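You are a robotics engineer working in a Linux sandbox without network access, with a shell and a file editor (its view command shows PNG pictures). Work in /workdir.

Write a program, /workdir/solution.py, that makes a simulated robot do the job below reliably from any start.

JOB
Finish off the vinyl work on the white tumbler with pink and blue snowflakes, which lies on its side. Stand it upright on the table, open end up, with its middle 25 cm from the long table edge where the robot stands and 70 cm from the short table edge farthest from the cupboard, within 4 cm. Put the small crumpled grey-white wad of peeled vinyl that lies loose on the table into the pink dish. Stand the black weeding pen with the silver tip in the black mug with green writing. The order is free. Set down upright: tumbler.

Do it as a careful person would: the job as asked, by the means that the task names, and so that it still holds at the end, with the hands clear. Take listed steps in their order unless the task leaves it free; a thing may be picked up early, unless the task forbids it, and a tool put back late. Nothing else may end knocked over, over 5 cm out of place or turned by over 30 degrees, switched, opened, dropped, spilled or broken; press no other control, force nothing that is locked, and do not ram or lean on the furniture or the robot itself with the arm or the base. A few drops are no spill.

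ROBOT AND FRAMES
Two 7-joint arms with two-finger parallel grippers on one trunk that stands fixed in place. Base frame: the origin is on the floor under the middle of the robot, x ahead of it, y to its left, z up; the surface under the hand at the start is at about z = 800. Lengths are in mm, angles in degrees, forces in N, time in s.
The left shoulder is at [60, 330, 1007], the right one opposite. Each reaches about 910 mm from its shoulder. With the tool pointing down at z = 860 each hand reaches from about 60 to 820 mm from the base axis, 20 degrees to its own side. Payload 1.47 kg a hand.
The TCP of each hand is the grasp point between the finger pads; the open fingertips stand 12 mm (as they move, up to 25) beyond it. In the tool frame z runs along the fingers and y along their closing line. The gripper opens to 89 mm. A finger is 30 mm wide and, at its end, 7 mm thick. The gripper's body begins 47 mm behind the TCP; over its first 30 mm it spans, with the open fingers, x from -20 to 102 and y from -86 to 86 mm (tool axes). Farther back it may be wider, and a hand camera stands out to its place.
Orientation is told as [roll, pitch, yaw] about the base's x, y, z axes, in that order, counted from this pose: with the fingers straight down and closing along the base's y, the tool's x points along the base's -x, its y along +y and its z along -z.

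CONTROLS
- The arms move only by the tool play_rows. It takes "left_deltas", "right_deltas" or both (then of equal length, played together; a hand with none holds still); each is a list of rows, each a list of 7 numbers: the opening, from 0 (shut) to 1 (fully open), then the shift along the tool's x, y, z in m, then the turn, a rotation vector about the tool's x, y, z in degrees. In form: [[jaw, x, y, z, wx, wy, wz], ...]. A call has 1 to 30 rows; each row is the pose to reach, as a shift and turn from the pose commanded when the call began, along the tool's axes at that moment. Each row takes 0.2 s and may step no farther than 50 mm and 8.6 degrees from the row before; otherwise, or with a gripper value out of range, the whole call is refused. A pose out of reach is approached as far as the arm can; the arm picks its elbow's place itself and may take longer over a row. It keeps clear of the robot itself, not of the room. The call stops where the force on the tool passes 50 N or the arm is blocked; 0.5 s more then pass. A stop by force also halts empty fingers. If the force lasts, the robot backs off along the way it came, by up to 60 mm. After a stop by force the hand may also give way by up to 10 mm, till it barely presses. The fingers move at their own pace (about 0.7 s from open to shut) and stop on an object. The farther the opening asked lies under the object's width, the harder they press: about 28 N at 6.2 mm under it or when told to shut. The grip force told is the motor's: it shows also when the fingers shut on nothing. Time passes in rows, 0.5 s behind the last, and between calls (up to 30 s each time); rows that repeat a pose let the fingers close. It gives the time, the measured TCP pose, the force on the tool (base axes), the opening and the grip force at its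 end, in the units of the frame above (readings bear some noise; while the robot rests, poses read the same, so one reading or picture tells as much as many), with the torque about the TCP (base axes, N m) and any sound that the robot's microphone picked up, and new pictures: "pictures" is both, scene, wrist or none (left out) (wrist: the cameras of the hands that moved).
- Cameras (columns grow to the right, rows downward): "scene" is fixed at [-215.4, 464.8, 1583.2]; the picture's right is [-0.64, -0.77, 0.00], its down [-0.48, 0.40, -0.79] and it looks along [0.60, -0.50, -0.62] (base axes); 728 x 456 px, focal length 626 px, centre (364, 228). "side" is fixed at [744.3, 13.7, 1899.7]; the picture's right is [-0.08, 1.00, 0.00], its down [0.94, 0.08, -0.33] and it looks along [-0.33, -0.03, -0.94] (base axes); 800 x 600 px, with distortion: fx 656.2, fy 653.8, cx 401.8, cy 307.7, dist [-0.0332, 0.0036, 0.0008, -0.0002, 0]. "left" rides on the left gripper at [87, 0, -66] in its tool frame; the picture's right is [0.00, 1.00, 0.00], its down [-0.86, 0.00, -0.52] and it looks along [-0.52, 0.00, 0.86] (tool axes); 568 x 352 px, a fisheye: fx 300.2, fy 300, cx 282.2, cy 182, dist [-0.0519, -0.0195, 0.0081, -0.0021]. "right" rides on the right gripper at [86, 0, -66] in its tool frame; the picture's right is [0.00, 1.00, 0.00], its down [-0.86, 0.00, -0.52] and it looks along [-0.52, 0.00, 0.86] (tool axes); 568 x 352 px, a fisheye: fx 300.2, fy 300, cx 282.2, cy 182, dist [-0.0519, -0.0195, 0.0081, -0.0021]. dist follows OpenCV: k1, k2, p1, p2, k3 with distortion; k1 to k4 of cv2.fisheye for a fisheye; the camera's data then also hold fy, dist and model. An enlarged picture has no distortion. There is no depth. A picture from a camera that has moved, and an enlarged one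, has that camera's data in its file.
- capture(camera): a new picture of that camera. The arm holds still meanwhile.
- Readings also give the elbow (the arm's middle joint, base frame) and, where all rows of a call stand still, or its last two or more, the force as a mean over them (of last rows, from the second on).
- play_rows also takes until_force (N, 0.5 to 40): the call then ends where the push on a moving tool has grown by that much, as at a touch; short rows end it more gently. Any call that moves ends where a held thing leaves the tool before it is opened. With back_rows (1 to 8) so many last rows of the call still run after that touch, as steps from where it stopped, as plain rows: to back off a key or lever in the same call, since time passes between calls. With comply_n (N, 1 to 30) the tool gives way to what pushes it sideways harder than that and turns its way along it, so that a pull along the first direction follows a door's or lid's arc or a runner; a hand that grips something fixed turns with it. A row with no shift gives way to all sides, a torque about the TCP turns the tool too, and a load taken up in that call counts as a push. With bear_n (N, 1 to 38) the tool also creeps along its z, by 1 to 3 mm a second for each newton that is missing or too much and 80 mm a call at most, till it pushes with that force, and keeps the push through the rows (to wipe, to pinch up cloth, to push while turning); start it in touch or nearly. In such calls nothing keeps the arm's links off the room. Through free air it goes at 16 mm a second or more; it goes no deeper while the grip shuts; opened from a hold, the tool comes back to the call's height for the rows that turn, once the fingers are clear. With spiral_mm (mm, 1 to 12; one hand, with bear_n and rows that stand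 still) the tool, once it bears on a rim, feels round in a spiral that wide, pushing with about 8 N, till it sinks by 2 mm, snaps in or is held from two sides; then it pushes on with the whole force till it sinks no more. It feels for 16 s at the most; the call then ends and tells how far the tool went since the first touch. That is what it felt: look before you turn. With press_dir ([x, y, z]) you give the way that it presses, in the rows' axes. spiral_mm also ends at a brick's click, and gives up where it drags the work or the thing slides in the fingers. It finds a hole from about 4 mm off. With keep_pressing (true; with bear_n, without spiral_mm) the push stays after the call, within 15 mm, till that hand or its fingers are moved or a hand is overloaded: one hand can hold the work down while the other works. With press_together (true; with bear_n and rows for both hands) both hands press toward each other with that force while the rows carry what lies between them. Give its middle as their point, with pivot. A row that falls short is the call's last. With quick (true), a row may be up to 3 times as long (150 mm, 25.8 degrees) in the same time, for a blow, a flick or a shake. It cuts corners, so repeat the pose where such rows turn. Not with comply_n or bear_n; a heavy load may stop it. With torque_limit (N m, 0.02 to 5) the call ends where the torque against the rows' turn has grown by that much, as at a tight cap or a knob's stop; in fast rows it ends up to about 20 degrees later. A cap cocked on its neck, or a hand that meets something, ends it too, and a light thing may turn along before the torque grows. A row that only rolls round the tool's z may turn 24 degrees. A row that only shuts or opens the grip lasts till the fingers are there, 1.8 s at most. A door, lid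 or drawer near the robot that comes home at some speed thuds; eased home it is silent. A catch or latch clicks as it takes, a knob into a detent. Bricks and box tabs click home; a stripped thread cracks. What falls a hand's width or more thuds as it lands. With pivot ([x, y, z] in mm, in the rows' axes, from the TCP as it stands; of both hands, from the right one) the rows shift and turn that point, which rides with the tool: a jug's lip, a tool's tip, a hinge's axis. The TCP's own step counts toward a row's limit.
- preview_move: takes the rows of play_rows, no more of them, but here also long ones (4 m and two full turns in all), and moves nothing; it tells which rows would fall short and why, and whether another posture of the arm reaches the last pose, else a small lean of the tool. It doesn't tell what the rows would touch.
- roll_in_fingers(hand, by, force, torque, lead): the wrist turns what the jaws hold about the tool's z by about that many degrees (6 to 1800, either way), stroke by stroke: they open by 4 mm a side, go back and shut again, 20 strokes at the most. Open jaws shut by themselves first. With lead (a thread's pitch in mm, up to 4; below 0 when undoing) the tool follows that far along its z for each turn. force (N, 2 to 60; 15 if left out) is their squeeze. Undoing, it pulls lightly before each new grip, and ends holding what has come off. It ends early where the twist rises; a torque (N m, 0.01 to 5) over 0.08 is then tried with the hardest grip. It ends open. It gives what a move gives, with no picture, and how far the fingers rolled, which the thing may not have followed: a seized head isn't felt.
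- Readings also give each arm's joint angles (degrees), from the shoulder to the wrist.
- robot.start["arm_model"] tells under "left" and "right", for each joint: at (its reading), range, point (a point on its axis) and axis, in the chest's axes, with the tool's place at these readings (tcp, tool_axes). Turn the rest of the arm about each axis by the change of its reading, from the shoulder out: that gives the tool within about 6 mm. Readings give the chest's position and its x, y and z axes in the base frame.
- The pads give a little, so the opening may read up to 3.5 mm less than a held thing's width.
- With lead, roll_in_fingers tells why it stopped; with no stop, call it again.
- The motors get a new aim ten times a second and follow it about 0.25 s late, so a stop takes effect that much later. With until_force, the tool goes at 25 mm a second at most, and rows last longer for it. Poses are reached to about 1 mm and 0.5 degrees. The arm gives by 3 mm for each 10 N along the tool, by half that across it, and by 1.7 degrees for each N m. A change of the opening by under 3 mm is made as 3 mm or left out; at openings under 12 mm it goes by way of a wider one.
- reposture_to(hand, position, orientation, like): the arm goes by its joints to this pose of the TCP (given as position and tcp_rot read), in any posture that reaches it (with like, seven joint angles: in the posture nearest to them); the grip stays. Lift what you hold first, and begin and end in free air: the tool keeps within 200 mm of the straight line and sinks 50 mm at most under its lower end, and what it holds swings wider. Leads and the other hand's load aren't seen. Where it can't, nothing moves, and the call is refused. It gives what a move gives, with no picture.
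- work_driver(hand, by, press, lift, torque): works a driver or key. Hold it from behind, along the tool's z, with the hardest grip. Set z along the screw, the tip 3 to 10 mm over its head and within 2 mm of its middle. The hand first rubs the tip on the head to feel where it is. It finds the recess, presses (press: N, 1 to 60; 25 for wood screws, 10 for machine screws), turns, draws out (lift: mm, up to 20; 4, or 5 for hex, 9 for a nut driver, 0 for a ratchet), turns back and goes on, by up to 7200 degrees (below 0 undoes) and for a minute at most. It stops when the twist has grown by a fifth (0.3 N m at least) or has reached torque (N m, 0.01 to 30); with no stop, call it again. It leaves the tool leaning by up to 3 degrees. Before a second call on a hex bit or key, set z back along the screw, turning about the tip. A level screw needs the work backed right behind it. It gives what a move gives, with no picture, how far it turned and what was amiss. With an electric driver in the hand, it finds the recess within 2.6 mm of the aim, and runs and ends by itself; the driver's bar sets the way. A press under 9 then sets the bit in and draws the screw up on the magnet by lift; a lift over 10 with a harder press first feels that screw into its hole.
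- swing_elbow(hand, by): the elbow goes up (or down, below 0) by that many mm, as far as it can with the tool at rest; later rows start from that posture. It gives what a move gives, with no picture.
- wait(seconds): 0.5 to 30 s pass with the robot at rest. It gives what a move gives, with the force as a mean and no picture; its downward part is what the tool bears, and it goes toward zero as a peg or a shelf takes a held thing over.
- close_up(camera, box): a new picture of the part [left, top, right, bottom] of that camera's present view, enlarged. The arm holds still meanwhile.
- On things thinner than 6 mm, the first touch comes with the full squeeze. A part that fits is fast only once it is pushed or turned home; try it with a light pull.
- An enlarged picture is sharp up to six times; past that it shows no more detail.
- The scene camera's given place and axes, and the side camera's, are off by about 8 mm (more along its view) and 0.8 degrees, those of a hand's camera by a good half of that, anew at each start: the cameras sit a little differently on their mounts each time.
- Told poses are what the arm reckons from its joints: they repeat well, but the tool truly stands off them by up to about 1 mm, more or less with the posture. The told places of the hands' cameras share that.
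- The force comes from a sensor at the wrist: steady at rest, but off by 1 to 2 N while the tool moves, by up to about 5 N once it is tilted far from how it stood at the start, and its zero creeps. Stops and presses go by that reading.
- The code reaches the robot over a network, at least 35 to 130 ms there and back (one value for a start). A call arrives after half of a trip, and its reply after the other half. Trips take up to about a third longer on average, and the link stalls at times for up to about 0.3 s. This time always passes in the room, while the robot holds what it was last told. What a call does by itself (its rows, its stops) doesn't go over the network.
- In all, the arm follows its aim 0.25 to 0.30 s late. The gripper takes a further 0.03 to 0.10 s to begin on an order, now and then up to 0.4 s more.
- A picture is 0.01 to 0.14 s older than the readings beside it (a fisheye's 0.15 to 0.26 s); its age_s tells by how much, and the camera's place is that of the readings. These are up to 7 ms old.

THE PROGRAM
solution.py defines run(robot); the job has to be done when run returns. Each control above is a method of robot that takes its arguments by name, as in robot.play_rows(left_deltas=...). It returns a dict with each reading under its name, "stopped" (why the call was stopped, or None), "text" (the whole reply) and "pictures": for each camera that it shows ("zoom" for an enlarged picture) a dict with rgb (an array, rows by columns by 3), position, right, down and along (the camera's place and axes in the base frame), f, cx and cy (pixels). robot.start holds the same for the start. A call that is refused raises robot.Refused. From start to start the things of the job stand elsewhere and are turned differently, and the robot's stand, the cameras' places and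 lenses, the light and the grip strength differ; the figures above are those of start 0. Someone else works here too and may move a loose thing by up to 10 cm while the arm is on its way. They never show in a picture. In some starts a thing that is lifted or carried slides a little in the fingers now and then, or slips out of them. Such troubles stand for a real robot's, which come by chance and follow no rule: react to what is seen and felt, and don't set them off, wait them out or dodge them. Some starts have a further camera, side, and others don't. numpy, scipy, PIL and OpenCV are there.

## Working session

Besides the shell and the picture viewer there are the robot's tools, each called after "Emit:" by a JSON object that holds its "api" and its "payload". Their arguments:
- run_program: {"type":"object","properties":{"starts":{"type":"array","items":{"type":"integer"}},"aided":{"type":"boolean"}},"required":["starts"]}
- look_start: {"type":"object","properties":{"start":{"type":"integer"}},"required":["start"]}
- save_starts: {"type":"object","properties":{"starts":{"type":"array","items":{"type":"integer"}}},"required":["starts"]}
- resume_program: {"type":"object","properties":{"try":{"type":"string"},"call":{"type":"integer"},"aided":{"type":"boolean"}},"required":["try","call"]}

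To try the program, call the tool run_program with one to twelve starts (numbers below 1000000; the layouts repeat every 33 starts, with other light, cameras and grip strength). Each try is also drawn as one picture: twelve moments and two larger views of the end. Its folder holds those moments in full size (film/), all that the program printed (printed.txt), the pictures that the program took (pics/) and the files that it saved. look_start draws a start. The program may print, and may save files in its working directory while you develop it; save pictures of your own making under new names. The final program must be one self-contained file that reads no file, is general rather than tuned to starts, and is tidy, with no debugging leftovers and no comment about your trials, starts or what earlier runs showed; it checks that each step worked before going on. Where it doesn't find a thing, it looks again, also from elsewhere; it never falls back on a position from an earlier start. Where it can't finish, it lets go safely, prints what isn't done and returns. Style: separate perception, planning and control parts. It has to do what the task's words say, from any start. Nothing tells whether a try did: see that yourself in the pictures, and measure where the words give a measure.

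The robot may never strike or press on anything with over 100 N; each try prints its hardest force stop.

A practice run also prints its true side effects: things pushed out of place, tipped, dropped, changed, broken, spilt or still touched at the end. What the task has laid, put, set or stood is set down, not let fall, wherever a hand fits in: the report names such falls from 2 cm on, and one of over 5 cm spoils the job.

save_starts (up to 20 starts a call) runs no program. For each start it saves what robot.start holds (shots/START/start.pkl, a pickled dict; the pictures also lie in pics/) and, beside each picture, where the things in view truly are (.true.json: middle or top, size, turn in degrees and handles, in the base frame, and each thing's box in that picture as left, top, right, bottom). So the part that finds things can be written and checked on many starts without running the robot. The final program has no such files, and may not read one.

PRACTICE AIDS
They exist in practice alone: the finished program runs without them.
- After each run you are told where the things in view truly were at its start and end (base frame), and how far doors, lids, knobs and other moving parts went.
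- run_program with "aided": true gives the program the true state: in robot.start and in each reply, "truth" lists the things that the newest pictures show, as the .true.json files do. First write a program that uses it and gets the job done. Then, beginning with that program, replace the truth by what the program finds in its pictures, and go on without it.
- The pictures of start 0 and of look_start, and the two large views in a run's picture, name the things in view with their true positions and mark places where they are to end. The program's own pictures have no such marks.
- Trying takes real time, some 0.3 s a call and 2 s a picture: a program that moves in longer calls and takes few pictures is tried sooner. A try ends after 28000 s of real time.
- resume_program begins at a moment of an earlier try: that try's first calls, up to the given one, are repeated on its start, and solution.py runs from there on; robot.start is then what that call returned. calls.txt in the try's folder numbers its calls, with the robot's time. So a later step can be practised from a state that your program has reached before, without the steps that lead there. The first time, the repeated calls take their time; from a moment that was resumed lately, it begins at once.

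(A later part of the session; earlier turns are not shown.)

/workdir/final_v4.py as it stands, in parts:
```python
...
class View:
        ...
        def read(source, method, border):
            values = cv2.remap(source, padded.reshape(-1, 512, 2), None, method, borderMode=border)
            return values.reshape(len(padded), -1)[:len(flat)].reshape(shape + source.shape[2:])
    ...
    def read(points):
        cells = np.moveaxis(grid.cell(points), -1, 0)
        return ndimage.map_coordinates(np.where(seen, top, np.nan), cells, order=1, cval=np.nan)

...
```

```bash
cd /workdir; cat src/32_plan.py
```

```text
# ---------------------------------------------------------------------------
# Planning: grasps, set-downs and the ways between them
# ---------------------------------------------------------------------------

HOVER = 65.0  # how far back the fingers wait over a small thing
NUDGE = 20.0  # how far the dish is slid off a wad that lies under its rim


@dataclass
class Grasp:
    """A way to take a thing; `held` is the thing in the tool's frame.

    An interim grasp serves only to shift the thing to where it can be taken properly.
    `way_out` is a level shift that comes before the lift.
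    """
    cost: float
    pose: Pose
    held: Rod
    opening: float
    width: float
    standoff: float
    interim: bool = False
    way_out: np.ndarray = field(default_factory=lambda: np.zeros(3))

    @property
    def hover(self):
        return self.pose.backed(self.standoff)

    def lift(self, pose):
        """The dense path that takes the gripped thing off the table."""
        out = [pose.shifted(self.way_out + 4.0 * UP)] if self.way_out.any() else []
        return densely(pose, out + [pose.shifted(self.way_out + 30.0 * UP)], 10.0)


@dataclass
class Put:
    """A way to set a held thing down: straight down by `descent`, on by `nestle`, then away."""
    cost: float
    pose: Pose
    opening: float
    descent: float
    retreat: list
    nestle: np.ndarray = None

    @property
    def hover(self):
        return self.pose.shifted(self.descent * UP)


def pinch_pose(point, axes, width, floor, gap):
    """The pose whose lowest fingertip edge ends `gap` over the floor, at `point`."""
    slope = axes[2, 0]
    corner = np.array([-np.clip(slope * 30.0, -8.0, 8.0), 0.0, fingertip_reach(width)])
    drop = abs(slope) * (15.0 - abs(corner[0]))
    return Pose(at_height(point, floor + gap + drop) - axes @ corner, axes)


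def righted_axes(held, axis, facing):
    """Tool axes that give a held rod this axis, with the fingers toward `facing`."""
    def frame(first, toward):
        second = unit(toward - (toward @ first) * first)
        return np.column_stack([first, second, np.cross(first, second)])
    return frame(axis, heading(facing)) @ frame(held.axis, UP).T


def wad_grasps(scene):
    """Crosswise to the flap: fingers that close along it meet the wad unevenly and roll it."""
    centre = scene.wad.centre
    ball = Rod(centre - UP * WAD_HEIGHT / 2, UP, WAD_HEIGHT, WAD_HEIGHT / 2)
    ways = ((0, 0.0), (10, 0.0), (-10, 0.0), (20, 0.0), (0, 9.0), (0, -9.0))
    for yaw, (tilt, aside), opening in itertools.product(range(-180, 180, 15), ways, (38, 28)):
        point = centre + aside * heading(yaw)
        pose = pinch_pose(point, tool_axes(yaw, tilt), 16.0, scene.table_z, 1.5)
        cost = 1.5 * abs(tilt) + 3.0 * abs(aside) + 0.03 * abs(yaw) + 1.5 * (38 - opening)
        cost += 50.0 * scene.hides_wad(pose.backed(HOVER).to_base(CAMERA_PLACE))
        if scene.wad_rolls_at is not None:
            cost += 100.0 * np.cos(np.radians(yaw - scene.wad_rolls_at)) ** 2
        elif scene.wad.flap is not None:
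            cost += 80.0 * np.sin(np.radians(yaw - scene.wad.flap - 15.0)) ** 2
        yield Grasp(cost, pose, ball.in_tool(pose), opening, 16.0, HOVER)


def wad_puts(scene, grasp):
    dish, held = scene.dish, grasp.held
    spots = [dish.centre] + [dish.centre + 13.0 * heading(a) for a in range(0, 360, 30)]
    spot = max(spots, key=lambda spot: min(
        [level_distance(spot, scrap.centre) for scrap in dish.scraps] + [40.0]))
    taken_tilt = np.degrees(np.arcsin(grasp.pose.axes[2, 0]))
    for yaw, tilt in itertools.product(range(-180, 180, 15), (0, 10, -10, 20, 30)):
        axes = tool_axes(yaw, tilt)
        pose = pinch_pose(spot, axes, grasp.width, scene.table_z + DISH_FLOOR, 3.0)
        pose = pose.shifted((spot - pose.to_base(held.centre)) * [1, 1, 0])
        cost = 0.7 * abs(tilt - taken_tilt) + 0.4 * abs(tilt)
        yield Put(cost, pose, grasp.width + 11.0, 38.0, [pose.shifted(80.0 * UP)])


def dish_nudges(scene):
    """(cost, poses) by which shut fingers slide the dish off a wad that lies under its rim."""
    centre, wad = scene.dish.centre, scene.wad.centre
    others = [thing for thing in scene.things(without="dish") if thing is not scene.wad]
    for turn, quarter in itertools.product((0, 20, -20, 40, -40), (90, -90)):
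        way = heading(bearing(centre - wad) + turn)
        rim = hoops(centre + NUDGE * way + DISH_HEIGHT * UP, UP, DISH_RADIUS)
        gap = min([scene.inside_table(rim).min()] + [each.distance(rim).min() for each in others])
        if gap > 3.0:
            axes = tool_axes(bearing(way) + quarter)
            touch = pinch_pose(centre - (DISH_RADIUS + 9.0) * way, axes, 0.0, scene.table_z,
                               DISH_HEIGHT - 9.0)
            start = touch.shifted(-9.0 * way)
            yield (0.5 * abs(turn) + 2.0 * max(0.0, 20.0 - gap),
                   (start.shifted(70.0 * UP), start, touch.shifted(NUDGE * way)))


def pen_way_out(scene):
    """The level shift that takes the lying pen clear of what stands close by or over it."""
    column = scene.pen.spheres()[:, None, :3] + np.outer(np.arange(0.0, 100.0, 10.0), UP)

    def crowding(shift):
        gaps = [thing.distance(column + shift).min() for thing in scene.things(without="pen")]
        return max(0.0, PEN_RADIUS + 15.0 - min(gaps)) + 0.1 * np.linalg.norm(shift)
    return min((r * heading(a) for r in (0.0, 20.0, 40.0) for a in range(0, 360, 30)), key=crowding)


def pen_grasps(scene):
    """Near the rear end and with the camera toward it, so that it is on top in the end."""
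    pen, way_out = scene.pen, pen_way_out(scene)
    proper = [(42.0 - lean - opening + 0.5 * abs(reach - 102.0), reach, 0, lean, opening, False)
              for lean, opening, reach in itertools.product((6, 0), (36, 26), (102.0, 110.0, 94.0))]
    interim = [(250.0 + abs(lean) + 0.3 * abs(reach - 75.0), reach, flip, lean, 26, True)
               for lean, flip, reach in itertools.product((0, 20, -20, 35, -35, 50, -50), (0, 180),
                                                          (75.0, 42.0, 108.0, 28.0, 120.0))]
    for cost, reach, flip, lean, opening, is_interim in proper + interim:
        axes = tool_axes(bearing(pen.axis) + flip, -lean)
        pose = pinch_pose(pen.at(reach), axes, 2 * PEN_RADIUS, scene.table_z, 1.2)
        if scene.inside_table(pen.at(reach)) > 6.0:
            yield Grasp(cost, pose, pen.in_tool(pose), opening, 2 * PEN_RADIUS, HOVER,
                        is_interim, way_out)


def pen_lay_downs(scene, grasp):
    """Flat on the table again, in the open before the robot."""
    others = scene.things(without="pen") + [scene.clutter] * (scene.clutter is not None)
    puts = []
    for x, y, turn in itertools.product(range(300, 501, 40), range(-240, 241, 40), (0, 60, -60)):
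        axes = turn_about(UP, turn) @ grasp.pose.axes
        pose = Pose(at_height((x, y), scene.table_z + PEN_RADIUS) - axes @ grasp.held.centre, axes)
        points = grasp.held.in_base(pose).spheres()[:, :3]
        gap = min([scene.inside_table(points).min() + 40.0]
                  + [thing.distance(points).min() for thing in others])
        cost = 2.0 * max(0.0, 90.0 - gap) + 0.1 * pose.distance_to(grasp.pose) + 0.2 * abs(y)
        puts.append(Put(cost, pose, grasp.opening, 30.0, [pose.backed(grasp.standoff)]))
    return sorted(puts, key=lambda put: put.cost)[:12]


def pen_puts(scene, grasp):
    """Tip down and leaning; once on the floor it is brought over against the mug's rim."""
    floor = scene.mug.centre + MUG_FLOOR * UP
    for facing, lean in itertools.product(range(-180, 180, 15), (10, 18, 26)):
        axis = UP * np.cos(np.radians(lean)) + heading(facing) * np.sin(np.radians(lean))
        axes = righted_axes(grasp.held, axis, facing)
        rim_offset = (MUG_HEIGHT - MUG_FLOOR) * np.tan(np.radians(lean))
        tip = floor + heading(facing) * (31.0 - rim_offset)
        pose = Pose(tip - axes @ grasp.held.foot, axes)
        back = pose.backed(45.0)
        yield Put(2.0 * (lean - 10), pose, 32.0, MUG_HEIGHT + 22.0,
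                  [back, back.shifted(90.0 * UP)], nestle=4.0 * heading(facing) + 0.7 * UP)


def tumbler_grasps(scene):
    """Across the middle and with the camera toward the mouth."""
    tumbler = scene.tumbler
    if tumbler.stands:
        ways = [(0.0, 115.0, tool_axes(yaw, 80.0)) for yaw in range(-180, 180, 15)]
    else:
        ways = [(0.7 * (5 - lean), reach, tool_axes(bearing(tumbler.axis), -lean))
                for lean, reach in itertools.product((5, 0, -10), (110.0, 125.0, 95.0))]
    for cost, reach, axes in ways:
        pose = Pose(tumbler.at(reach), axes).backed(5.0)
        yield Grasp(cost + 0.8 * abs(reach - 110.0), pose, tumbler.in_tool(pose), FULL_OPENING,
                    2 * TUMBLER_RADIUS, 85.0)


def tumbler_puts(scene, grasp):
    goal = scene.tumbler_goal()
    others = scene.things(without="tumbler")

    def crowding(spot):
        gaps = [thing.distance(spot + 20.0 * UP) - TUMBLER_RADIUS for thing in others]
        return 3.0 * max(0.0, 15.0 - min(gaps, default=1e3)) + level_distance(spot, goal)
    spots = [goal + r * heading(a) for r in (0.0, 12.0, 24.0) for a in range(0, 360, 30)]
    spot = min(spots, key=crowding)
    for facing in range(-180, 180, 15):
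        axes = righted_axes(grasp.held, UP, facing)
        pose = Pose(spot - axes @ grasp.held.foot, axes)
        back = pose.backed(85.0)
        yield Put(0.0, pose, FULL_OPENING, 30.0, [back, back.shifted(110.0 * UP)], nestle=-1.0 * UP)


GRASPS = {"wad": wad_grasps, "pen": pen_grasps, "tumbler": tumbler_grasps}
PUTS = {"wad": wad_puts, "pen": pen_puts, "tumbler": tumbler_puts}
TURN_COSTS = {"wad": 0.04, "pen": 0.08, "tumbler": 0.15}
CARRY_STEPS = {"wad": 16.0, "pen": 40.0, "tumbler": 40.0}


def aimed(axes, target, distance):
    """The pose with these axes whose camera looks at the target from a distance."""
    along = axes @ turn_about([0, 1, 0], -CAMERA_TILT) @ UP
    return Pose(target - distance * along - axes @ CAMERA_PLACE, axes)


def densely(start, poses, length=40.0, angle=7.5):
    path = [start]
    for pose in poses:
        path += path[-1].steps_to(pose, length, angle)
    return path[1:]


class Planner:
    """Chooses among the candidates, given where both arms now stand."""

    TRAVEL_HEIGHT = 295.0  # of the hand's lowest part over the table

    def __init__(self, start, scene):
        self.arms = {side: Arm(start, side) for side in SIDES}
        self.scene = scene
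        self.failed = []  # (side, pose) of grasps and set-downs that came to nothing
        self.rest = {side: self.arms[side].posture(self.rest_pose(side)) for side in SIDES}

    def rest_pose(self, side):
        outward = 1.0 if side == "left" else -1.0
        return Pose(np.array([340.0, 600.0 * outward, NOMINAL_TABLE_Z + 340.0]),
                    tool_axes(35.0 * outward, 15.0))

    def room(self, side, without=None, idle_joints=None):
        """The room for one hand; the other arm rests unless its joints are given."""
        arm = self.arms[other_side(side)]
        joints = self.rest[other_side(side)] if idle_joints is None else idle_joints
        hand = placed(hand_spheres(FULL_OPENING), [arm.forward(joints)[0]])
        idle = np.vstack([arm.spheres(joints), hand[hand[:, 3] > 10.0]])
        return Room(self.scene, self.arms, idle, without)

    def path_cost(self, side, room, joints, path, spheres, least=3.0):
        """Cost of a dense path and the posture at its end."""
        cost = room.cost(placed(spheres, path), least)
        arm = self.arms[side]
        postures = arm.follow(joints, path) if np.isfinite(cost) else None
        if postures is None:
            return np.inf, None
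        links = np.vstack([arm.spheres(posture)[:3] for posture in postures[::2]])
        tight = max(0.0, 25.0 - min(arm.room(posture) for posture in postures))
        return cost + 0.5 * room.cost(links, -25.0) + 1.5 * tight, postures[-1]

    def carry_path(self, start, held, put, height, step):
        """From `start` to over the set-down, with the held thing's underside at a height."""
        def raised(pose):
            lacking = self.scene.table_z + height - held.in_base(pose).lowest
            return pose.shifted(max(0.0, lacking) * UP)
        lifted = raised(start)
        across = [raised(pose) for pose in lifted.steps_to(put.hover, 30.0, 6.0)]
        return densely(start, [lifted] + across + [put.hover], step)

    def put(self, name, side, grasp, start, joints, tries=10):
        """The best (cost, put, carry path) for a thing that is held at `start`."""
        room = self.room(side, without=name)
        loaded = np.vstack([hand_spheres(grasp.width), grasp.held.spheres()])
        ranked = []
        for put in (pen_lay_downs if grasp.interim else PUTS[name])(self.scene, grasp):
            away = densely(put.pose, put.retreat, 25.0)
            cost = (put.cost + TURN_COSTS[name] * start.angle_to(put.pose)
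                    + self.misgiving(side, put.pose)
                    + room.cost(placed(hand_spheres(put.opening), [put.pose] + away), 1.0))
            if np.isfinite(cost) and self.arms[side].may_reach(put.pose):
                ranked.append((cost, put, away))
        ranked.sort(key=lambda entry: entry[0])
        best = (np.inf, None, None)
        for cost, put, away in ranked:
            if cost >= best[0] or (tries <= 0 and best[1]):
                break
            tries -= 1
            for height in (30.0, 45.0, 70.0, 115.0):
                path = self.carry_path(start, grasp.held, put, height, CARRY_STEPS[name])
                aloft = [pose for pose in path if grasp.held.in_base(pose).lowest
                         > self.scene.table_z + 15.0] or path[-1:]
                if room.gap(placed(loaded, aloft)) < (12.0 if height < 100.0 else 3.0):
                    continue
                whole = path + densely(put.hover, [put.pose]) + away
                extra, _ = self.path_cost(side, room, joints, whole, hand_spheres(grasp.width), 1.0)
                if cost + extra < best[0]:
                    best = (cost + extra, put, path)
                break
        return best

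    def pick(self, name, tries=5):
        """The best (side, grasp) after which the thing can also be set down."""
        ranked = []
        for side in SIDES:
            room = self.room(side, without=name)
            for grasp in GRASPS[name](self.scene):
                if not self.arms[side].may_reach(grasp.hover):
                    continue
                way = densely(grasp.hover, [grasp.pose], 20.0) + grasp.lift(grasp.pose)
                cost = (grasp.cost + self.misgiving(side, grasp.pose)
                        + room.cost(placed(hand_spheres(grasp.opening), way)))
                if np.isfinite(cost):
                    ranked.append((cost, side, grasp, room, way))
        ranked.sort(key=lambda entry: entry[0])
        best, left = (np.inf, None, None), dict.fromkeys(SIDES, tries)
        for cost, side, grasp, room, way in ranked:
            if cost >= best[0] or left[side] <= (0 if best[1] else -3 * tries):
                continue
            posture = self.arms[side].posture(grasp.hover)
            if posture is None:
                continue
            extra, posture = self.path_cost(side, room, posture, way, hand_spheres(grasp.opening))
            if posture is None:
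                continue
            left[side] -= 1
            cost += extra + self.put(name, side, grasp, way[-1], posture, tries=4)[0]
            if cost < best[0]:
                best = (cost, side, grasp)
        return best[1:]

    def nudge(self):
        """The best (side, poses) to slide the dish off the wad."""
        best = (np.inf, None, None)
        for side, (cost, poses) in itertools.product(SIDES, dish_nudges(self.scene)):
            posture = self.arms[side].posture(poses[0])
            if posture is not None:
                extra, _ = self.path_cost(side, self.room(side, without="dish"), posture,
                                          densely(poses[0], poses[1:], 20.0), hand_spheres(0.0))
                best = min(best, (cost + extra + self.misgiving(side, poses[1]), side, poses),
                           key=lambda entry: entry[0])
        return best[1:]

    def misgiving(self, side, pose):
        """Cost of working close in front of the other shoulder, or as has failed before."""
        shoulder = self.arms[other_side(side)].shoulder
        failures = sum(pose.distance_to(other) < 25.0 and pose.angle_to(other) < 40.0
                       for hand, other in self.failed if hand == side)
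        return 0.25 * max(0.0, 380.0 - level_distance(pose.p, shoulder)) + 60.0 * failures

    def high_pose(self, side, pose):
        """A pose with the same axes, within easy reach and over all on the table."""
        shoulder = self.arms[side].shoulder
        wrist = pose.backed(245.0).p
        offset = (wrist - shoulder) * [1, 1, 0]
        distance = np.linalg.norm(offset)
        shift = unit(offset) * (np.clip(distance, 280.0, 430.0) - distance)
        spheres = placed(hand_spheres(FULL_OPENING), [pose])
        lowest = (spheres[:, 2] - spheres[:, 3]).min()
        return pose.shifted(shift + max(0.0, self.scene.table_z + self.TRAVEL_HEIGHT - lowest) * UP)

    def escapes(self, side, start, joints, opening, idle_joints):
        """Short paths that take the empty hand out of a tight place, best first."""
        room, spheres = self.room(side, idle_joints=idle_joints), hand_spheres(opening)
        least = min(10.0, room.gap(placed(spheres, [start])) - 3.0)
        upright = tool_axes(bearing(start.axes[:, 0] + start.axes[:, 2]), 25.0)
        outward = unit((start.p - self.arms[side].shoulder) * [1, 1, 0])
        ends = [Pose(start.p + rise * UP + reach * outward, axes)
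                for axes in (upright, start.axes) for rise in (110.0, 50.0)
                for reach in (0.0, 80.0, -80.0)]
        for end in ends:
            path = densely(start, [end])
            if room.gap(placed(spheres, path)) >= least and self.arms[side].follow(joints, path):
                yield path

    def route(self, side, start, joints, goal, opening, idle_joints, may_glide):
        """Legs that take the empty hand to `goal`: dense paths or (pose, posture) jumps."""
        arm = self.arms[side]
        room = self.room(side, idle_joints=idle_joints)
        spheres = hand_spheres(opening)
        least = min(15.0, room.gap(placed(spheres, [start, goal])) - 3.0)
        wanted = arm.posture(goal)
        if wanted is None:
            return None

        def ending(posture, path):
            if not np.isfinite(room.cost(placed(spheres, path), least)):
                return None
            postures = arm.follow(posture, path)
            return postures and postures[-1]

        def ways(low):
            high = self.high_pose(side, low)
            return [[low.shifted(rise * UP), high] for rise in (120.0, 60.0, 0.0)]

        ends = room.cost(placed(spheres, [start, goal]), least)
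        over = [start.shifted(90.0 * UP), goal.shifted(90.0 * UP)]
        glides = ([], over, [self.high_pose(side, start), self.high_pose(side, goal)])
        for via in glides if may_glide else ():
            path = densely(start, via + [goal])
            if room.cost(placed(spheres, path), least) <= ends + 10.0:
                posture = ending(joints, path)
                if posture is not None and np.abs(posture - wanted).max() < 25.0:
                    return [path]
        entry = self.high_pose(side, goal)
        posture = arm.posture(entry)
        if posture is None:
            return None
        ups = (densely(start, way) for way in ways(start))
        downs = (densely(entry, [way[0], goal]) for way in ways(goal))
        up = next((path for path in ups if ending(joints, path) is not None), None)
        down = next((path for path in downs if ending(posture, path) is not None), None)
        return up and down and [up, (entry, posture), down]

    def viewpoints(self, target, distance, looks):
        """Reachable (cost, side, pose) that aim a hand's camera at `target`.

        `looks(outward)` gives the (cost, yaw, tilt) to try for an arm that reaches that way.
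        """
        for side, arm in self.arms.items():
            room = self.room(side)
            for cost, yaw, tilt in looks(bearing(target - arm.shoulder)):
                pose = aimed(tool_axes(yaw, tilt), target, distance)
                cost += room.cost(placed(hand_spheres(FULL_OPENING), [pose]), 20.0)
                posture = arm.posture(pose) if np.isfinite(cost) else None
                if posture is not None:
                    cost += (room.cost(arm.spheres(posture)[:3], 0.0) + self.misgiving(side, pose)
                             + max(0.0, 25.0 - arm.room(posture)))
                    if np.isfinite(cost):
                        yield cost, side, pose
```

```bash
cd /workdir; cat src/22_find.py; diff <(python3 - <<'E'
import glob
print(open('final_v4.py').read())
E
) <(cat src/*.py) | head -150
```

```text
# ---------------------------------------------------------------------------
# Perception: dish, mug and wad
# ---------------------------------------------------------------------------

def ring_kernel(grid, inner, outer):
    size = int(outer / grid.step)
    radius = np.hypot(*(np.indices((2 * size + 1,) * 2) - size)) * grid.step
    kernel = np.float32((radius >= inner) & (radius <= outer))
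    return kernel / kernel.sum()


def kernel_mean(values, seen, kernel, least=0.5):
    """Mean under a kernel over the seen cells; NaN where less than `least` of it is seen."""
    def spread(image):
        return cv2.filter2D(np.float32(image), -1, kernel, borderType=cv2.BORDER_CONSTANT)
    share = spread(seen)
    return np.where(share > least, spread(values * seen) / (share + 1e-6), np.nan)


def peaks(score, grid, z, least, apart, count):
    """The places of the highest peaks of a map, with their heights."""
    score, found = np.nan_to_num(score, nan=-1.0).astype(np.float32), []
    while len(found) < count and score.max() > least:
        cell = best_cell(score)
        found.append((float(score.max()), grid.place(cell, z)))
        cv2.circle(score, (int(cell[1]), int(cell[0])), int(apart / grid.step), -1.0, -1)
    return found


def find_dish(views, grid, scene):
    z = scene.table_z

    def pale_pink(view):
        colour, seen = view.map(grid, z + DISH_HEIGHT)
        red = redness(colour)
        return (ramp(red, 0.07, 0.17) * ramp(red, 0.55, 0.4) * ramp(blueness(colour), -0.03, 0.03)
                * ramp(lightness(colour), 0.25, 0.45)), seen
    pink, seen = pooled(views, grid, z + DISH_HEIGHT, pale_pink)

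    def ring(inner, outer):
        return kernel_mean(pink, seen, ring_kernel(grid, DISH_RADIUS + inner, DISH_RADIUS + outer))
    score = (ring(-54.0, -2.0) + ring(-6.0, 0.0) - ring(0.0, 6.0) - ring(3.0, 16.0)) / 2
    found = peaks(score, grid, z, 0.45, 100.0, 1)
    return Dish(found[0][1]) if found else None


def roughness(colour, step):
    """How fast the lightness changes, per mm."""
    rows, columns = np.gradient(blur(np.log(lightness(colour)), max(0.6 / step, 0.5)), step)
    return np.hypot(rows, columns)


def speckle(image, step, width):
    """How fast an image changes in the direction in which it changes least, per mm."""
    rows, columns = np.gradient(image, step)
    a, b, c = (blur(product, width / step) for product in (rows ** 2, columns ** 2, rows * columns))
    strongest = (a + b) / 2 + np.hypot((a - b) / 2, c)
    return np.sqrt(np.maximum(a + b - 1.15 * strongest, 0.0))


def dish_contents(view, dish):
    """The pink and the grey wads that lie in the dish."""
    grid = Grid.around(dish.centre, DISH_RADIUS, 0.5)
    z = dish.centre[2] + DISH_FLOOR + WAD_HEIGHT / 2
    colour, seen = view.map(grid, z)
    seen &= level_distances(grid.points(z), dish.centre) < DISH_RADIUS - 10.0
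    if not seen.any():
        return [], []
    red = redness(blur(colour, 1.5))
    red /= max(np.percentile(red[seen], 75), 0.1)
    crumpled = ramp(blur(roughness(colour, grid.step), 1.5 / grid.step), 0.03, 0.06)
    kernel = ring_kernel(grid, 0.0, 7.0)
    scores = [kernel_mean(crumpled * tinted, seen, kernel) for tinted in (red > 1.2, red < 0.45)]
    return [[Wad(centre) for _, centre in peaks(score, grid, z, 0.3, 16.0, 3)] for score in scores]


def mug_evidence(views, centres):
    """How well each place shows a black wall, a light inside and light stone around."""
    sums, weights = np.zeros((3, len(centres))), np.zeros((3, len(centres)))
    angles = np.arange(-60.0, 61.0, 30.0)
    for view in views:
        dark = blur(darkness(view.colour), 1.0)
        toward = view.position - (centres + MUG_HEIGHT / 2 * UP)
        slant = np.hypot(toward[:, 0], toward[:, 1]) / np.linalg.norm(toward, axis=1)
        facing = np.degrees(np.arctan2(toward[:, 1], toward[:, 0]))[:, None]
        wall = np.concatenate([MUG_RADIUS * heading(facing + angles) + height * UP
                               for height in (15.0, 45.0, 72.0)], axis=1)
        inside = np.concatenate([radius * heading(facing + np.arange(0.0, 360.0, 45.0))
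                                 for radius in (15.0, 35.0)], axis=1) + MUG_HEIGHT * UP
        around = (MUG_RADIUS + 14.0) * heading(facing + np.arange(-90.0, 91.0, 30.0))
        nearness = 1.0 / np.maximum(view.pixel_size(centres), 1.0) ** 2
        for k, (points, weight) in enumerate(((wall, nearness * ramp(slant, 0.25, 0.5)),
                                              (inside, nearness), (around, nearness))):
            values, seen = view.sample(centres[:, None] + points, dark)
            sums[k] += (values * seen).mean(axis=1) * weight
            weights[k] += seen.mean(axis=1) * weight
    wall, inside, around = sums / (weights + 1e-9)
    return np.where(weights.min(axis=0) > 0.05, wall * (1.0 - inside) * (1.0 - 0.7 * around), 0.0)


def lip_strength(views, centres):
    """How clearly a thin bright ring of the mug's size shows around each centre."""
    ring = heading(np.arange(0.0, 360.0, 7.5))
    total, count = 0.0, 0.0
    for view in views:
        size = float(view.pixel_size(centres.mean(axis=0)))
        light = blur(np.log(lightness(view.colour)), max(0.5, 0.7 / size))
        gap = max(1.2, 0.8 * size)
        (inner, _), (lip, seen), (outer, _) = (
            view.sample(centres[:, None] + (MUG_RADIUS + offset * gap) * ring, light)
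            for offset in (-3.5, -1.0, 1.0))
        contrast = np.tanh((lip - outer) / 0.25) + np.tanh((lip - inner) / 0.15)
        weight = seen / max(size, 0.7) ** 2
        total = total + (contrast / 2 * weight).sum(axis=1)
        count = count + weight.sum(axis=1)
    return total / (count + 1.0)


def fit_rim(views, guess):
    """The mug's place near a guess, by its rim, and how sharply the rim shows."""
    centres = Grid.around(guess, 16.0, 1.0).points(guess[2]).reshape(-1, 3)
    strength = lip_strength(views, centres + MUG_HEIGHT * UP)
    return centres[np.argmax(strength)], strength.max()


def find_handle(views, centre, scene):
    """The bearing at which all views show something black beside the mug.

    Where none stands out, it gives all those that no view shows to be clear.
    """
    angles = np.arange(-180.0, 180.0, 4.0)
    bow = np.array([[56.0, 73.0], [65.0, 70.0], [70.0, 60.0], [70.0, 48.0], [68.0, 36.0]])
    points = centre + heading(angles)[:, None] * bow[:, :1] + bow[:, 1:] * UP
    total, count, clear = np.zeros(len(angles)), np.zeros(len(angles)), np.zeros(len(angles), bool)
    for view in views:
        values, seen = view.sample(points, darkness(view.colour))
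        seen &= scene.inside_table(view.behind(points, scene.table_z)) > 3.0
        if scene.pen is not None:
            seen &= scene.pen.distance(view.behind(points, scene.table_z + PEN_RADIUS)) > 6.0
        toward = unit((view.position - centre) * [1, 1, 0])
        slant = level_distance(view.position, centre) / (view.position[2] - centre[2])
        beside = (np.abs(np.cross(toward, heading(angles))[:, 2]) > 0.75) | (slant < 0.2)
        size = max(float(view.pixel_size(centre)), 0.7)
        total += (values * seen).sum(axis=1) * beside / size ** 2
        count += seen.sum(axis=1) * beside / size ** 2
        unhidden = beside | (heading(angles) @ toward > 0.0)
        light = unhidden & ((seen & (values < 0.1)).sum(axis=1) >= 4)
        clear |= ndimage.minimum_filter1d(light, 3, mode="wrap") & (size < 2.0)
    score = ndimage.gaussian_filter1d(total / (count + 0.1), 1.0, mode="wrap") * ~clear
    best = angles[np.argmax(score)]
    rival = score[np.abs(wrap(angles - best)) > 25.0].max()
    if score.max() > max(0.5, rival + 0.2):
        return np.array([best])
    return angles if clear.all() else angles[~clear]


def find_mug(views, grid, scene):
    z = scene.table_z
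    coarse = grid.at_step(8.0)
    score = mug_evidence(views, coarse.points(z).reshape(-1, 3)).reshape(coarse.shape)
    score *= scene.inside_table(coarse.points(z)) > 15.0
    best = (0.0, None)
    for evidence, guess in peaks(score, coarse, z, 0.3, 60.0, 3):
        centre, rim = fit_rim(views, guess)
        best = max(best, (evidence * rim, centre), key=lambda entry: entry[0])
    likeness, centre = best
    if likeness <= 0.16:
        return None
    handle = find_handle(views, centre, scene)
    if scene.mug is not None and level_distance(scene.mug.centre, centre) < 10.0:
        handle = scene.mug.narrowed(handle)
    return Mug(centre, handle)


def bare_table(view, grid, z, scene, without):
    """Marks the cells that lie on the table and that no known thing hides from the view."""
    free = np.uint8(scene.inside_table(view.behind(grid.points(z), scene.table_z)) > 2.0)
    things = scene.things(without) + scene.look_alikes
    for outline in (outline for thing in things for outline in thing.outlines()):
        cells = grid.cell(view.behind(outline, z))[:, ::-1]
        cv2.fillConvexPoly(free, cv2.convexHull(np.int32(np.clip(cells, -2e4, 2e4))), 0)
    return free > 0


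def find_wad(views, grid, scene, expected=False):
    """The likeliest small crumpled grey thing on bare table; less will do where it is expected."""
    z = scene.table_z + WAD_HEIGHT / 2 - 1.0
    core, patch = ring_kernel(grid, 0.0, WAD_RADIUS + 0.5), ring_kernel(grid, 0.0, 4.5)
    around = np.round(19.0 / grid.step * heading(np.arange(0.0, 360.0, 22.5))[:, :2]).astype(int)
    points = grid.points(z)
    lit = scene.dish is None or level_distances(points, scene.dish.centre) > DISH_RADIUS + 4.0

    def crumpled(view):
        colour, seen = view.map(grid, z)
        seen &= bare_table(view, grid, z, scene, "wad")
        size = np.maximum(view.pixel_size(points), 0.8)
        rough = np.minimum(roughness(colour, grid.step) * size, 0.2)
        smooth = blur(colour, 2.0 / grid.step)
        foreign = np.maximum(ramp(saturation(smooth), 0.2, 0.35),
                             ramp(lightness(smooth), 0.3, 0.2) * lit)
        patches = np.nan_to_num(kernel_mean(rough + 0.1 * foreign, seen, patch))
        score = (kernel_mean(rough * (1.0 - foreign), seen, core, 0.7)
                 - np.max([np.roll(patches, shift, (0, 1)) for shift in around], axis=0))
        return score, np.isfinite(score)
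    score, seen = pooled(views, grid, z, crumpled)
    score *= seen & in_reach(points) & lit
    least = 0.025 if grid.step >= 1.0 else 0.03 if expected else 0.045
    found = peaks(score, grid, z, least, 30.0, 1)
    return Wad(found[0][1] + UP) if found else None


def find_flap(view, wad, scene):
    grid, z = Grid.around(wad.centre, 22.0, 0.5), wad.centre[2]
    colour, seen = view.map(grid, z)
    seen &= bare_table(view, grid, z, scene, "wad")
    red, green, _ = np.moveaxis(blur(colour, 1.5), -1, 0)
    pink = (red - green) / (green + 0.3)
    radius = level_distances(grid.points(z), wad.centre)
    fringe = seen & (radius > 4.0) & (radius < 13.0)
    if not fringe.any():
        return None
    outward = (grid.points(z) - wad.centre)[fringe] / radius[fringe, None]
    toward = ramp(pink[fringe] - np.median(pink[seen]), 0.05, 0.15) @ outward * grid.step ** 2
    return bearing(toward) if np.linalg.norm(toward) > 4.0 else None


def parallax_rise(first, first_place, second, second_place):
    """How far over their level a thing stands that two views put at these places."""
    def slope(view, place):
        return (place - view.position)[:2] / (view.position - place)[2]
    spread = slope(second, second_place) - slope(first, first_place)
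    return float((second_place - first_place)[:2] @ spread / (spread @ spread + 1e-3))


def find_wad_under_rim(view, scene):
    """The wad in the shade beside the dish's foot."""
    z, centre = scene.table_z + WAD_HEIGHT / 2, scene.dish.centre
    grid = Grid.around(centre, DISH_RADIUS + 30.0, 0.5)
    colour, seen = view.map(grid, z)
    seen &= bare_table(view, grid, z, scene, "wad")
    crumpled = speckle(blur(np.log(lightness(colour) + 0.1), 1.2), grid.step, 2.0)
    score = kernel_mean(np.minimum(crumpled, 0.1), seen, ring_kernel(grid, 0.0, WAD_RADIUS), 0.6)
    score *= level_distances(grid.points(z), centre) < DISH_RADIUS + 12.0
    found = peaks(score, grid, z, 0.03, 30.0, 1)
    return Wad(found[0][1]) if found else None


259a260,264
>     def narrowed(self, bearings):
>         """The handle's bearings that another look bears out; all, where it bears out none."""
>         shared = np.intersect1d(self.handle, bearings)
>         return shared if len(shared) else self.handle
> 
526,527d530
< 
< 
649,650d651
< 
< 
792c793
<         seen &= ((np.abs(np.cross(toward, heading(angles))[:, 2]) > 0.75) | (slant < 0.2))[:, None]
---
>         beside = (np.abs(np.cross(toward, heading(angles))[:, 2]) > 0.75) | (slant < 0.2)
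794,796c795,798
<         total += (values * seen).sum(axis=1) / size ** 2
<         count += seen.sum(axis=1) / size ** 2
<         light = (seen & (values < 0.1)).sum(axis=1) >= 4
---
>         total += (values * seen).sum(axis=1) * beside / size ** 2
>         count += seen.sum(axis=1) * beside / size ** 2
>         unhidden = beside | (heading(angles) @ toward > 0.0)
>         light = unhidden & ((seen & (values < 0.1)).sum(axis=1) >= 4)
820,821c822
<         shared = np.intersect1d(scene.mug.handle, handle)
<         handle = shared if len(shared) else scene.mug.handle
---
>         handle = scene.mug.narrowed(handle)
1080,1081d1080
< 
< 
1145,1146d1143
< 
< 
1300,1301d1296
< 
< 
1465a1461
>     `way_out` is a level shift that comes before the lift.
1473a1470
>     way_out: np.ndarray = field(default_factory=lambda: np.zeros(3))
1478a1476,1480
>     def lift(self, pose):
>         """The dense path that takes the gripped thing off the table."""
>         out = [pose.shifted(self.way_out + 4.0 * UP)] if self.way_out.any() else []
>         return densely(pose, out + [pose.shifted(self.way_out + 30.0 * UP)], 10.0)
> 
1558a1561,1570
> def pen_way_out(scene):
>     """The level shift that takes the lying pen clear of what stands close by or over it."""
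>     column = scene.pen.spheres()[:, None, :3] + np.outer(np.arange(0.0, 100.0, 10.0), UP)
> 
>     def crowding(shift):
>         gaps = [thing.distance(column + shift).min() for thing in scene.things(without="pen")]
>         return max(0.0, PEN_RADIUS + 15.0 - min(gaps)) + 0.1 * np.linalg.norm(shift)
>     return min((r * heading(a) for r in (0.0, 20.0, 40.0) for a in range(0, 360, 30)), key=crowding)
> 
> 
1561c1573
<     pen = scene.pen
---
>     pen, way_out = scene.pen, pen_way_out(scene)
1571c1583,1584
<             yield Grasp(cost, pose, pen.in_tool(pose), opening, 2 * PEN_RADIUS, HOVER, is_interim)
---
>             yield Grasp(cost, pose, pen.in_tool(pose), opening, 2 * PEN_RADIUS, HOVER,
>                         is_interim, way_out)
1735c1748
<                 way = densely(grasp.hover, [grasp.pose], 20.0)
---
>                 way = densely(grasp.hover, [grasp.pose], 20.0) + grasp.lift(grasp.pose)
1752c1765
<             cost += extra + self.put(name, side, grasp, grasp.pose, posture, tries=4)[0]
---
>             cost += extra + self.put(name, side, grasp, way[-1], posture, tries=4)[0]
2207a2221,2229
>     def look_round_mug(self):
>         """Fixes the mug's place; where its handle was not seen, looks from above where it isn't."""
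>         self.locate("mug")
>         mug = self.scene.mug
>         if len(mug.handle) > 1:
>             _, top = self.look_down(mug.centre + MUG_HEIGHT * UP, 270.0, 90.0)
>             centre, _ = fit_rim([top], mug.centre)
>             mug.handle = mug.narrowed(find_handle([top], centre, self.scene))
> 
2226c2248
<             self.locate("mug")
---
>             self.look_round_mug()
2350c2372
<             self.carry(densely(self.pose, [self.pose.shifted(30.0 * UP)], 10.0))
---
>             self.carry(self.grasp.lift(self.pose))
2600d2621
< 
```

```bash
cd /workdir; cat dev/build.py dev/ed.py exp/spy.py; tail -5 exp/penonly.py; ls runs | tail -20; cat runs/056_start410/calls.txt | cut -c1-200 | sed -n 1,10p
```

```text
import glob,sys
parts=[open(f).read().strip('\n') for f in sorted(glob.glob('/workdir/src/*.py'))]
if len(sys.argv)>1: parts+= [open(f).read().strip('\n') for f in sys.argv[1:]]
open('/workdir/solution.py','w').write('\n\n\n'.join(parts)+'\n')
def sub(p,a,b):
    p='/workdir/src/'+p
    s=open(p).read(); assert s.count(a)==1,(p,s.count(a),a); open(p,'w').write(s.replace(a,b))
def between(p,a,b,new):
    p='/workdir/src/'+p
    s=open(p).read(); i=s.index(a); j=s.index(b,i) if b else len(s); open(p,'w').write(s[:i]+new+s[j:])


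# ---- dev logging ----
import pickle, time, sys, traceback
np.set_printoptions(precision=1,suppress=True,linewidth=200)
LOGF=open('trace.txt','w'); LOG=[]; TR=[None]; T0=time.time()
def say(*a): print(*a,file=LOGF,flush=True)
NAMES={'wad':'vinyl wad','pen':'weeding pen','tumbler':'snowflake tumbler','dish':'scrap dish','mug':'steel mug'}
class Spy:
    def __init__(s,r): s.r=r; s.start=r.start; s.Refused=r.Refused; s.n=0; s.truth=[]
    def __getattr__(s,n):
        def f(**k):
            s.n+=1
            try: o=getattr(s.r,n)(**k)
            except s.Refused as e: say('  #',s.n,n,'REFUSED',str(e)[:200]); raise
            s.truth=o.get('truth',s.truth)
            if n in('play_rows','reposture_to'):
                h=k.get('hand') or ('left' if 'left_deltas' in k else 'right')
                say('  #',s.n,o['t'],n[:4],h[0],len(k.get(h+'_deltas',[])),o[h+'_position'],'F',o[h+'_ft_force'],'w',o[h+'_grip_width'],o[h+'_finger_force'],(o['stopped'] or '')[:90],*[l for l in o['text'].split('\n') if not l.startswith(('left','right','chest','t:','truth','stop'))])
                t=TR[0]
                if t and t.trail and t.side==h and 'truth' in o and t.hands.opening[h]==0:
                    P=read_pose(o,h); T=[x for x in o['truth'] if x['name']==NAMES[t.name]]
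                    if T: x=min(T,key=lambda x:np.linalg.norm(P.p-x['centre'])); say('     IN',t.name,P.to_tool(x['centre']),'tilt',x['tilt'],'z',x['foot_top_z'][0])
            if n=='preview_move' and 'every row' not in o['text']: say('  #',s.n,'preview',o['text'][:260])
            return o
        return f
def brief(x):
    if isinstance(x,Rod): return f'Rod{x.centre} b{bearing(x.axis):.0f} z{x.axis[2]:.2f}'
    if isinstance(x,Mug): return f'Mug{x.centre} h{x.handle[0] if len(x.handle)==1 else "x%d"%len(x.handle)}'
    if isinstance(x,(Wad,Dish)): return f'{x.centre}'
    if isinstance(x,Pose): return f'P{x.p} x{bearing(x.axes[:,0]):.0f} z{bearing(x.axes[:,2]):.0f} t{np.degrees(np.arccos(-x.axes[2,2])):.0f}'
    if isinstance(x,(Grasp,Put)): return f'{type(x).__name__} {brief(x.pose)} o{x.opening}'
    if isinstance(x,(float,np.floating)): return f'{x:.3g}'
    if isinstance(x,np.ndarray): return str(x) if x.size<13 else '..'
    if isinstance(x,(tuple,list)): return '('+' '.join(map(brief,x))+')' if len(x)<7 and not any(isinstance(e,list) and len(e)>4 for e in x) else '('+' '.join(brief(e) for e in x if not isinstance(e,list))[:150]+')' if isinstance(x,tuple) else f'[{len(x)}]'
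    if isinstance(x,(View,Grid,Scene)): return ''
    return str(x)[:40]
def logged(fn,name,args=False):
    def g(*a,**k):
        t=time.time(); G=globals().get(name,fn); r=fn(*a,**k); info=getattr(G,'info','')
        say(name,*([brief(x) for x in a if isinstance(x,(str,Pose))] if args else []),'->',brief(r),brief(info),f'{time.time()-t:.1f}s' if time.time()-t>1 else ''); return r
    return g
for n in('calibrate','find_edges','find_dish','find_mug','find_pen','find_wad','find_wad_under_rim','find_flap','find_lying_tumbler','find_standing_tumbler','foot_is_open','dish_contents','tumbler_is_unmoved','tumbler_in_hand','slide_by_print','slide_by_mouth','pen_end_error','pen_side_shift','parallax_rise','pen_is_in_mug','shows_print'):
    globals()[n]=logged(globals()[n],n)
for k in FINDERS: FINDERS[k]=globals()[FINDERS[k].__name__]
for c,ns in((Planner,('pick','nudge')),(Observer,('confirm','lies_on_table','sees_wad_under_rim','mug_is_unmoved','is_in_place')),(Hands,('lower_to_touch',)),(Transfer,('carry_to_place',))):
    for n in ns: setattr(c,n,logged(getattr(c,n),n,True))
_travel=Pilot.travel
def travel(s,side,goal):
    r=_travel(s,side,goal)
    if not r: say('TRAVEL FAILED',side,brief(goal))
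    return r
Pilot.travel=travel
_route=Planner.route
def route(s,**k):
    r=_route(s,**k)
    if not r: say('NO ROUTE',k['side'],brief(k['start']),brief(k['goal']))
    return r
Planner.route=route
_view=Observer.view
def view(s,side,picture=None):
    f=sys._getframe(1); names=[]
    while f and f.f_code.co_name not in('attempt','work'): names.append(f.f_code.co_name); nm=f.f_locals.get('name'); names+=[nm] if isinstance(nm,str) and nm not in names else []; f=f.f_back
    tag='/'.join(n for n in names[::-1] if n not in('view','view_from','views_of','look_down','<listcomp>','g','run','trun','locate','succeeds','<genexpr>'))
    picture=picture or s.hands.picture(side)
    LOG.append(dict(tag=tag,cam=side,pic=picture,st={k:v for k,v in s.hands.readings.items() if k not in('pictures','text')}))
    T=[t for t in s.hands.robot.truth if t['name'] in NAMES.values()]
    say('VIEW',len(LOG)-1,side,tag,*([f"{t['name'][-4:]}{[int(v) for v in t['centre']]}{int(t['yaw'])}/{t['tilt']}".replace(' ','') for t in T] if 'sweep' not in tag and 'zoom' not in tag else []))
    return _view(s,side,picture)
Observer.view=view
_trun=Transfer.run
def trun(s):
    TR[0]=s; say('=====',s.name)
    try: _trun(s)
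    except Exception as e: say('SETBACK',repr(e)); raise
Transfer.run=trun
def run(robot):
    job=Job(Spy(robot))
    try: job.work()
    finally:
        pickle.dump(LOG,open('log.pkl','wb'))
        pickle.dump(({s:(c.mount,c.tint) for s,c in job.observer.cameras.items()},job.scene.table_z,(job.scene.long_edge,job.scene.short_edge)),open('cal.pkl','wb'))
        job.finish(); say('real',time.time()-T0)
    finally:
        pickle.dump(LOG,open('log.pkl','wb'))
        pickle.dump(({s:(c.mount,c.tint) for s,c in job.observer.cameras.items()},job.scene.table_z,(job.scene.long_edge,job.scene.short_edge)),open('cal.pkl','wb'))
        job.finish(); say('real',time.time()-T0)
STEPS={'pen':STEPS['pen']}; Job.ROUNDS=1
053_start342
054_start201
054_start204
054_start209
054_start220
055_start201
055_start204
055_start224
056_start408
056_start410
056_start411
056_start412
056_start417
056_start419
056_start420
056_start423
056_start425
056_start426
056_start427
056_start431
1 0.1 s capture
2 0.2 s capture
3 0.3 s preview_move
4 2.1 s play_rows
5 5.4 s reposture_to
6 5.4 s preview_move
7 7.2 s play_rows
8 7.3 s preview_move
9 9.1 s play_rows
10 10.9 s reposture_to
```

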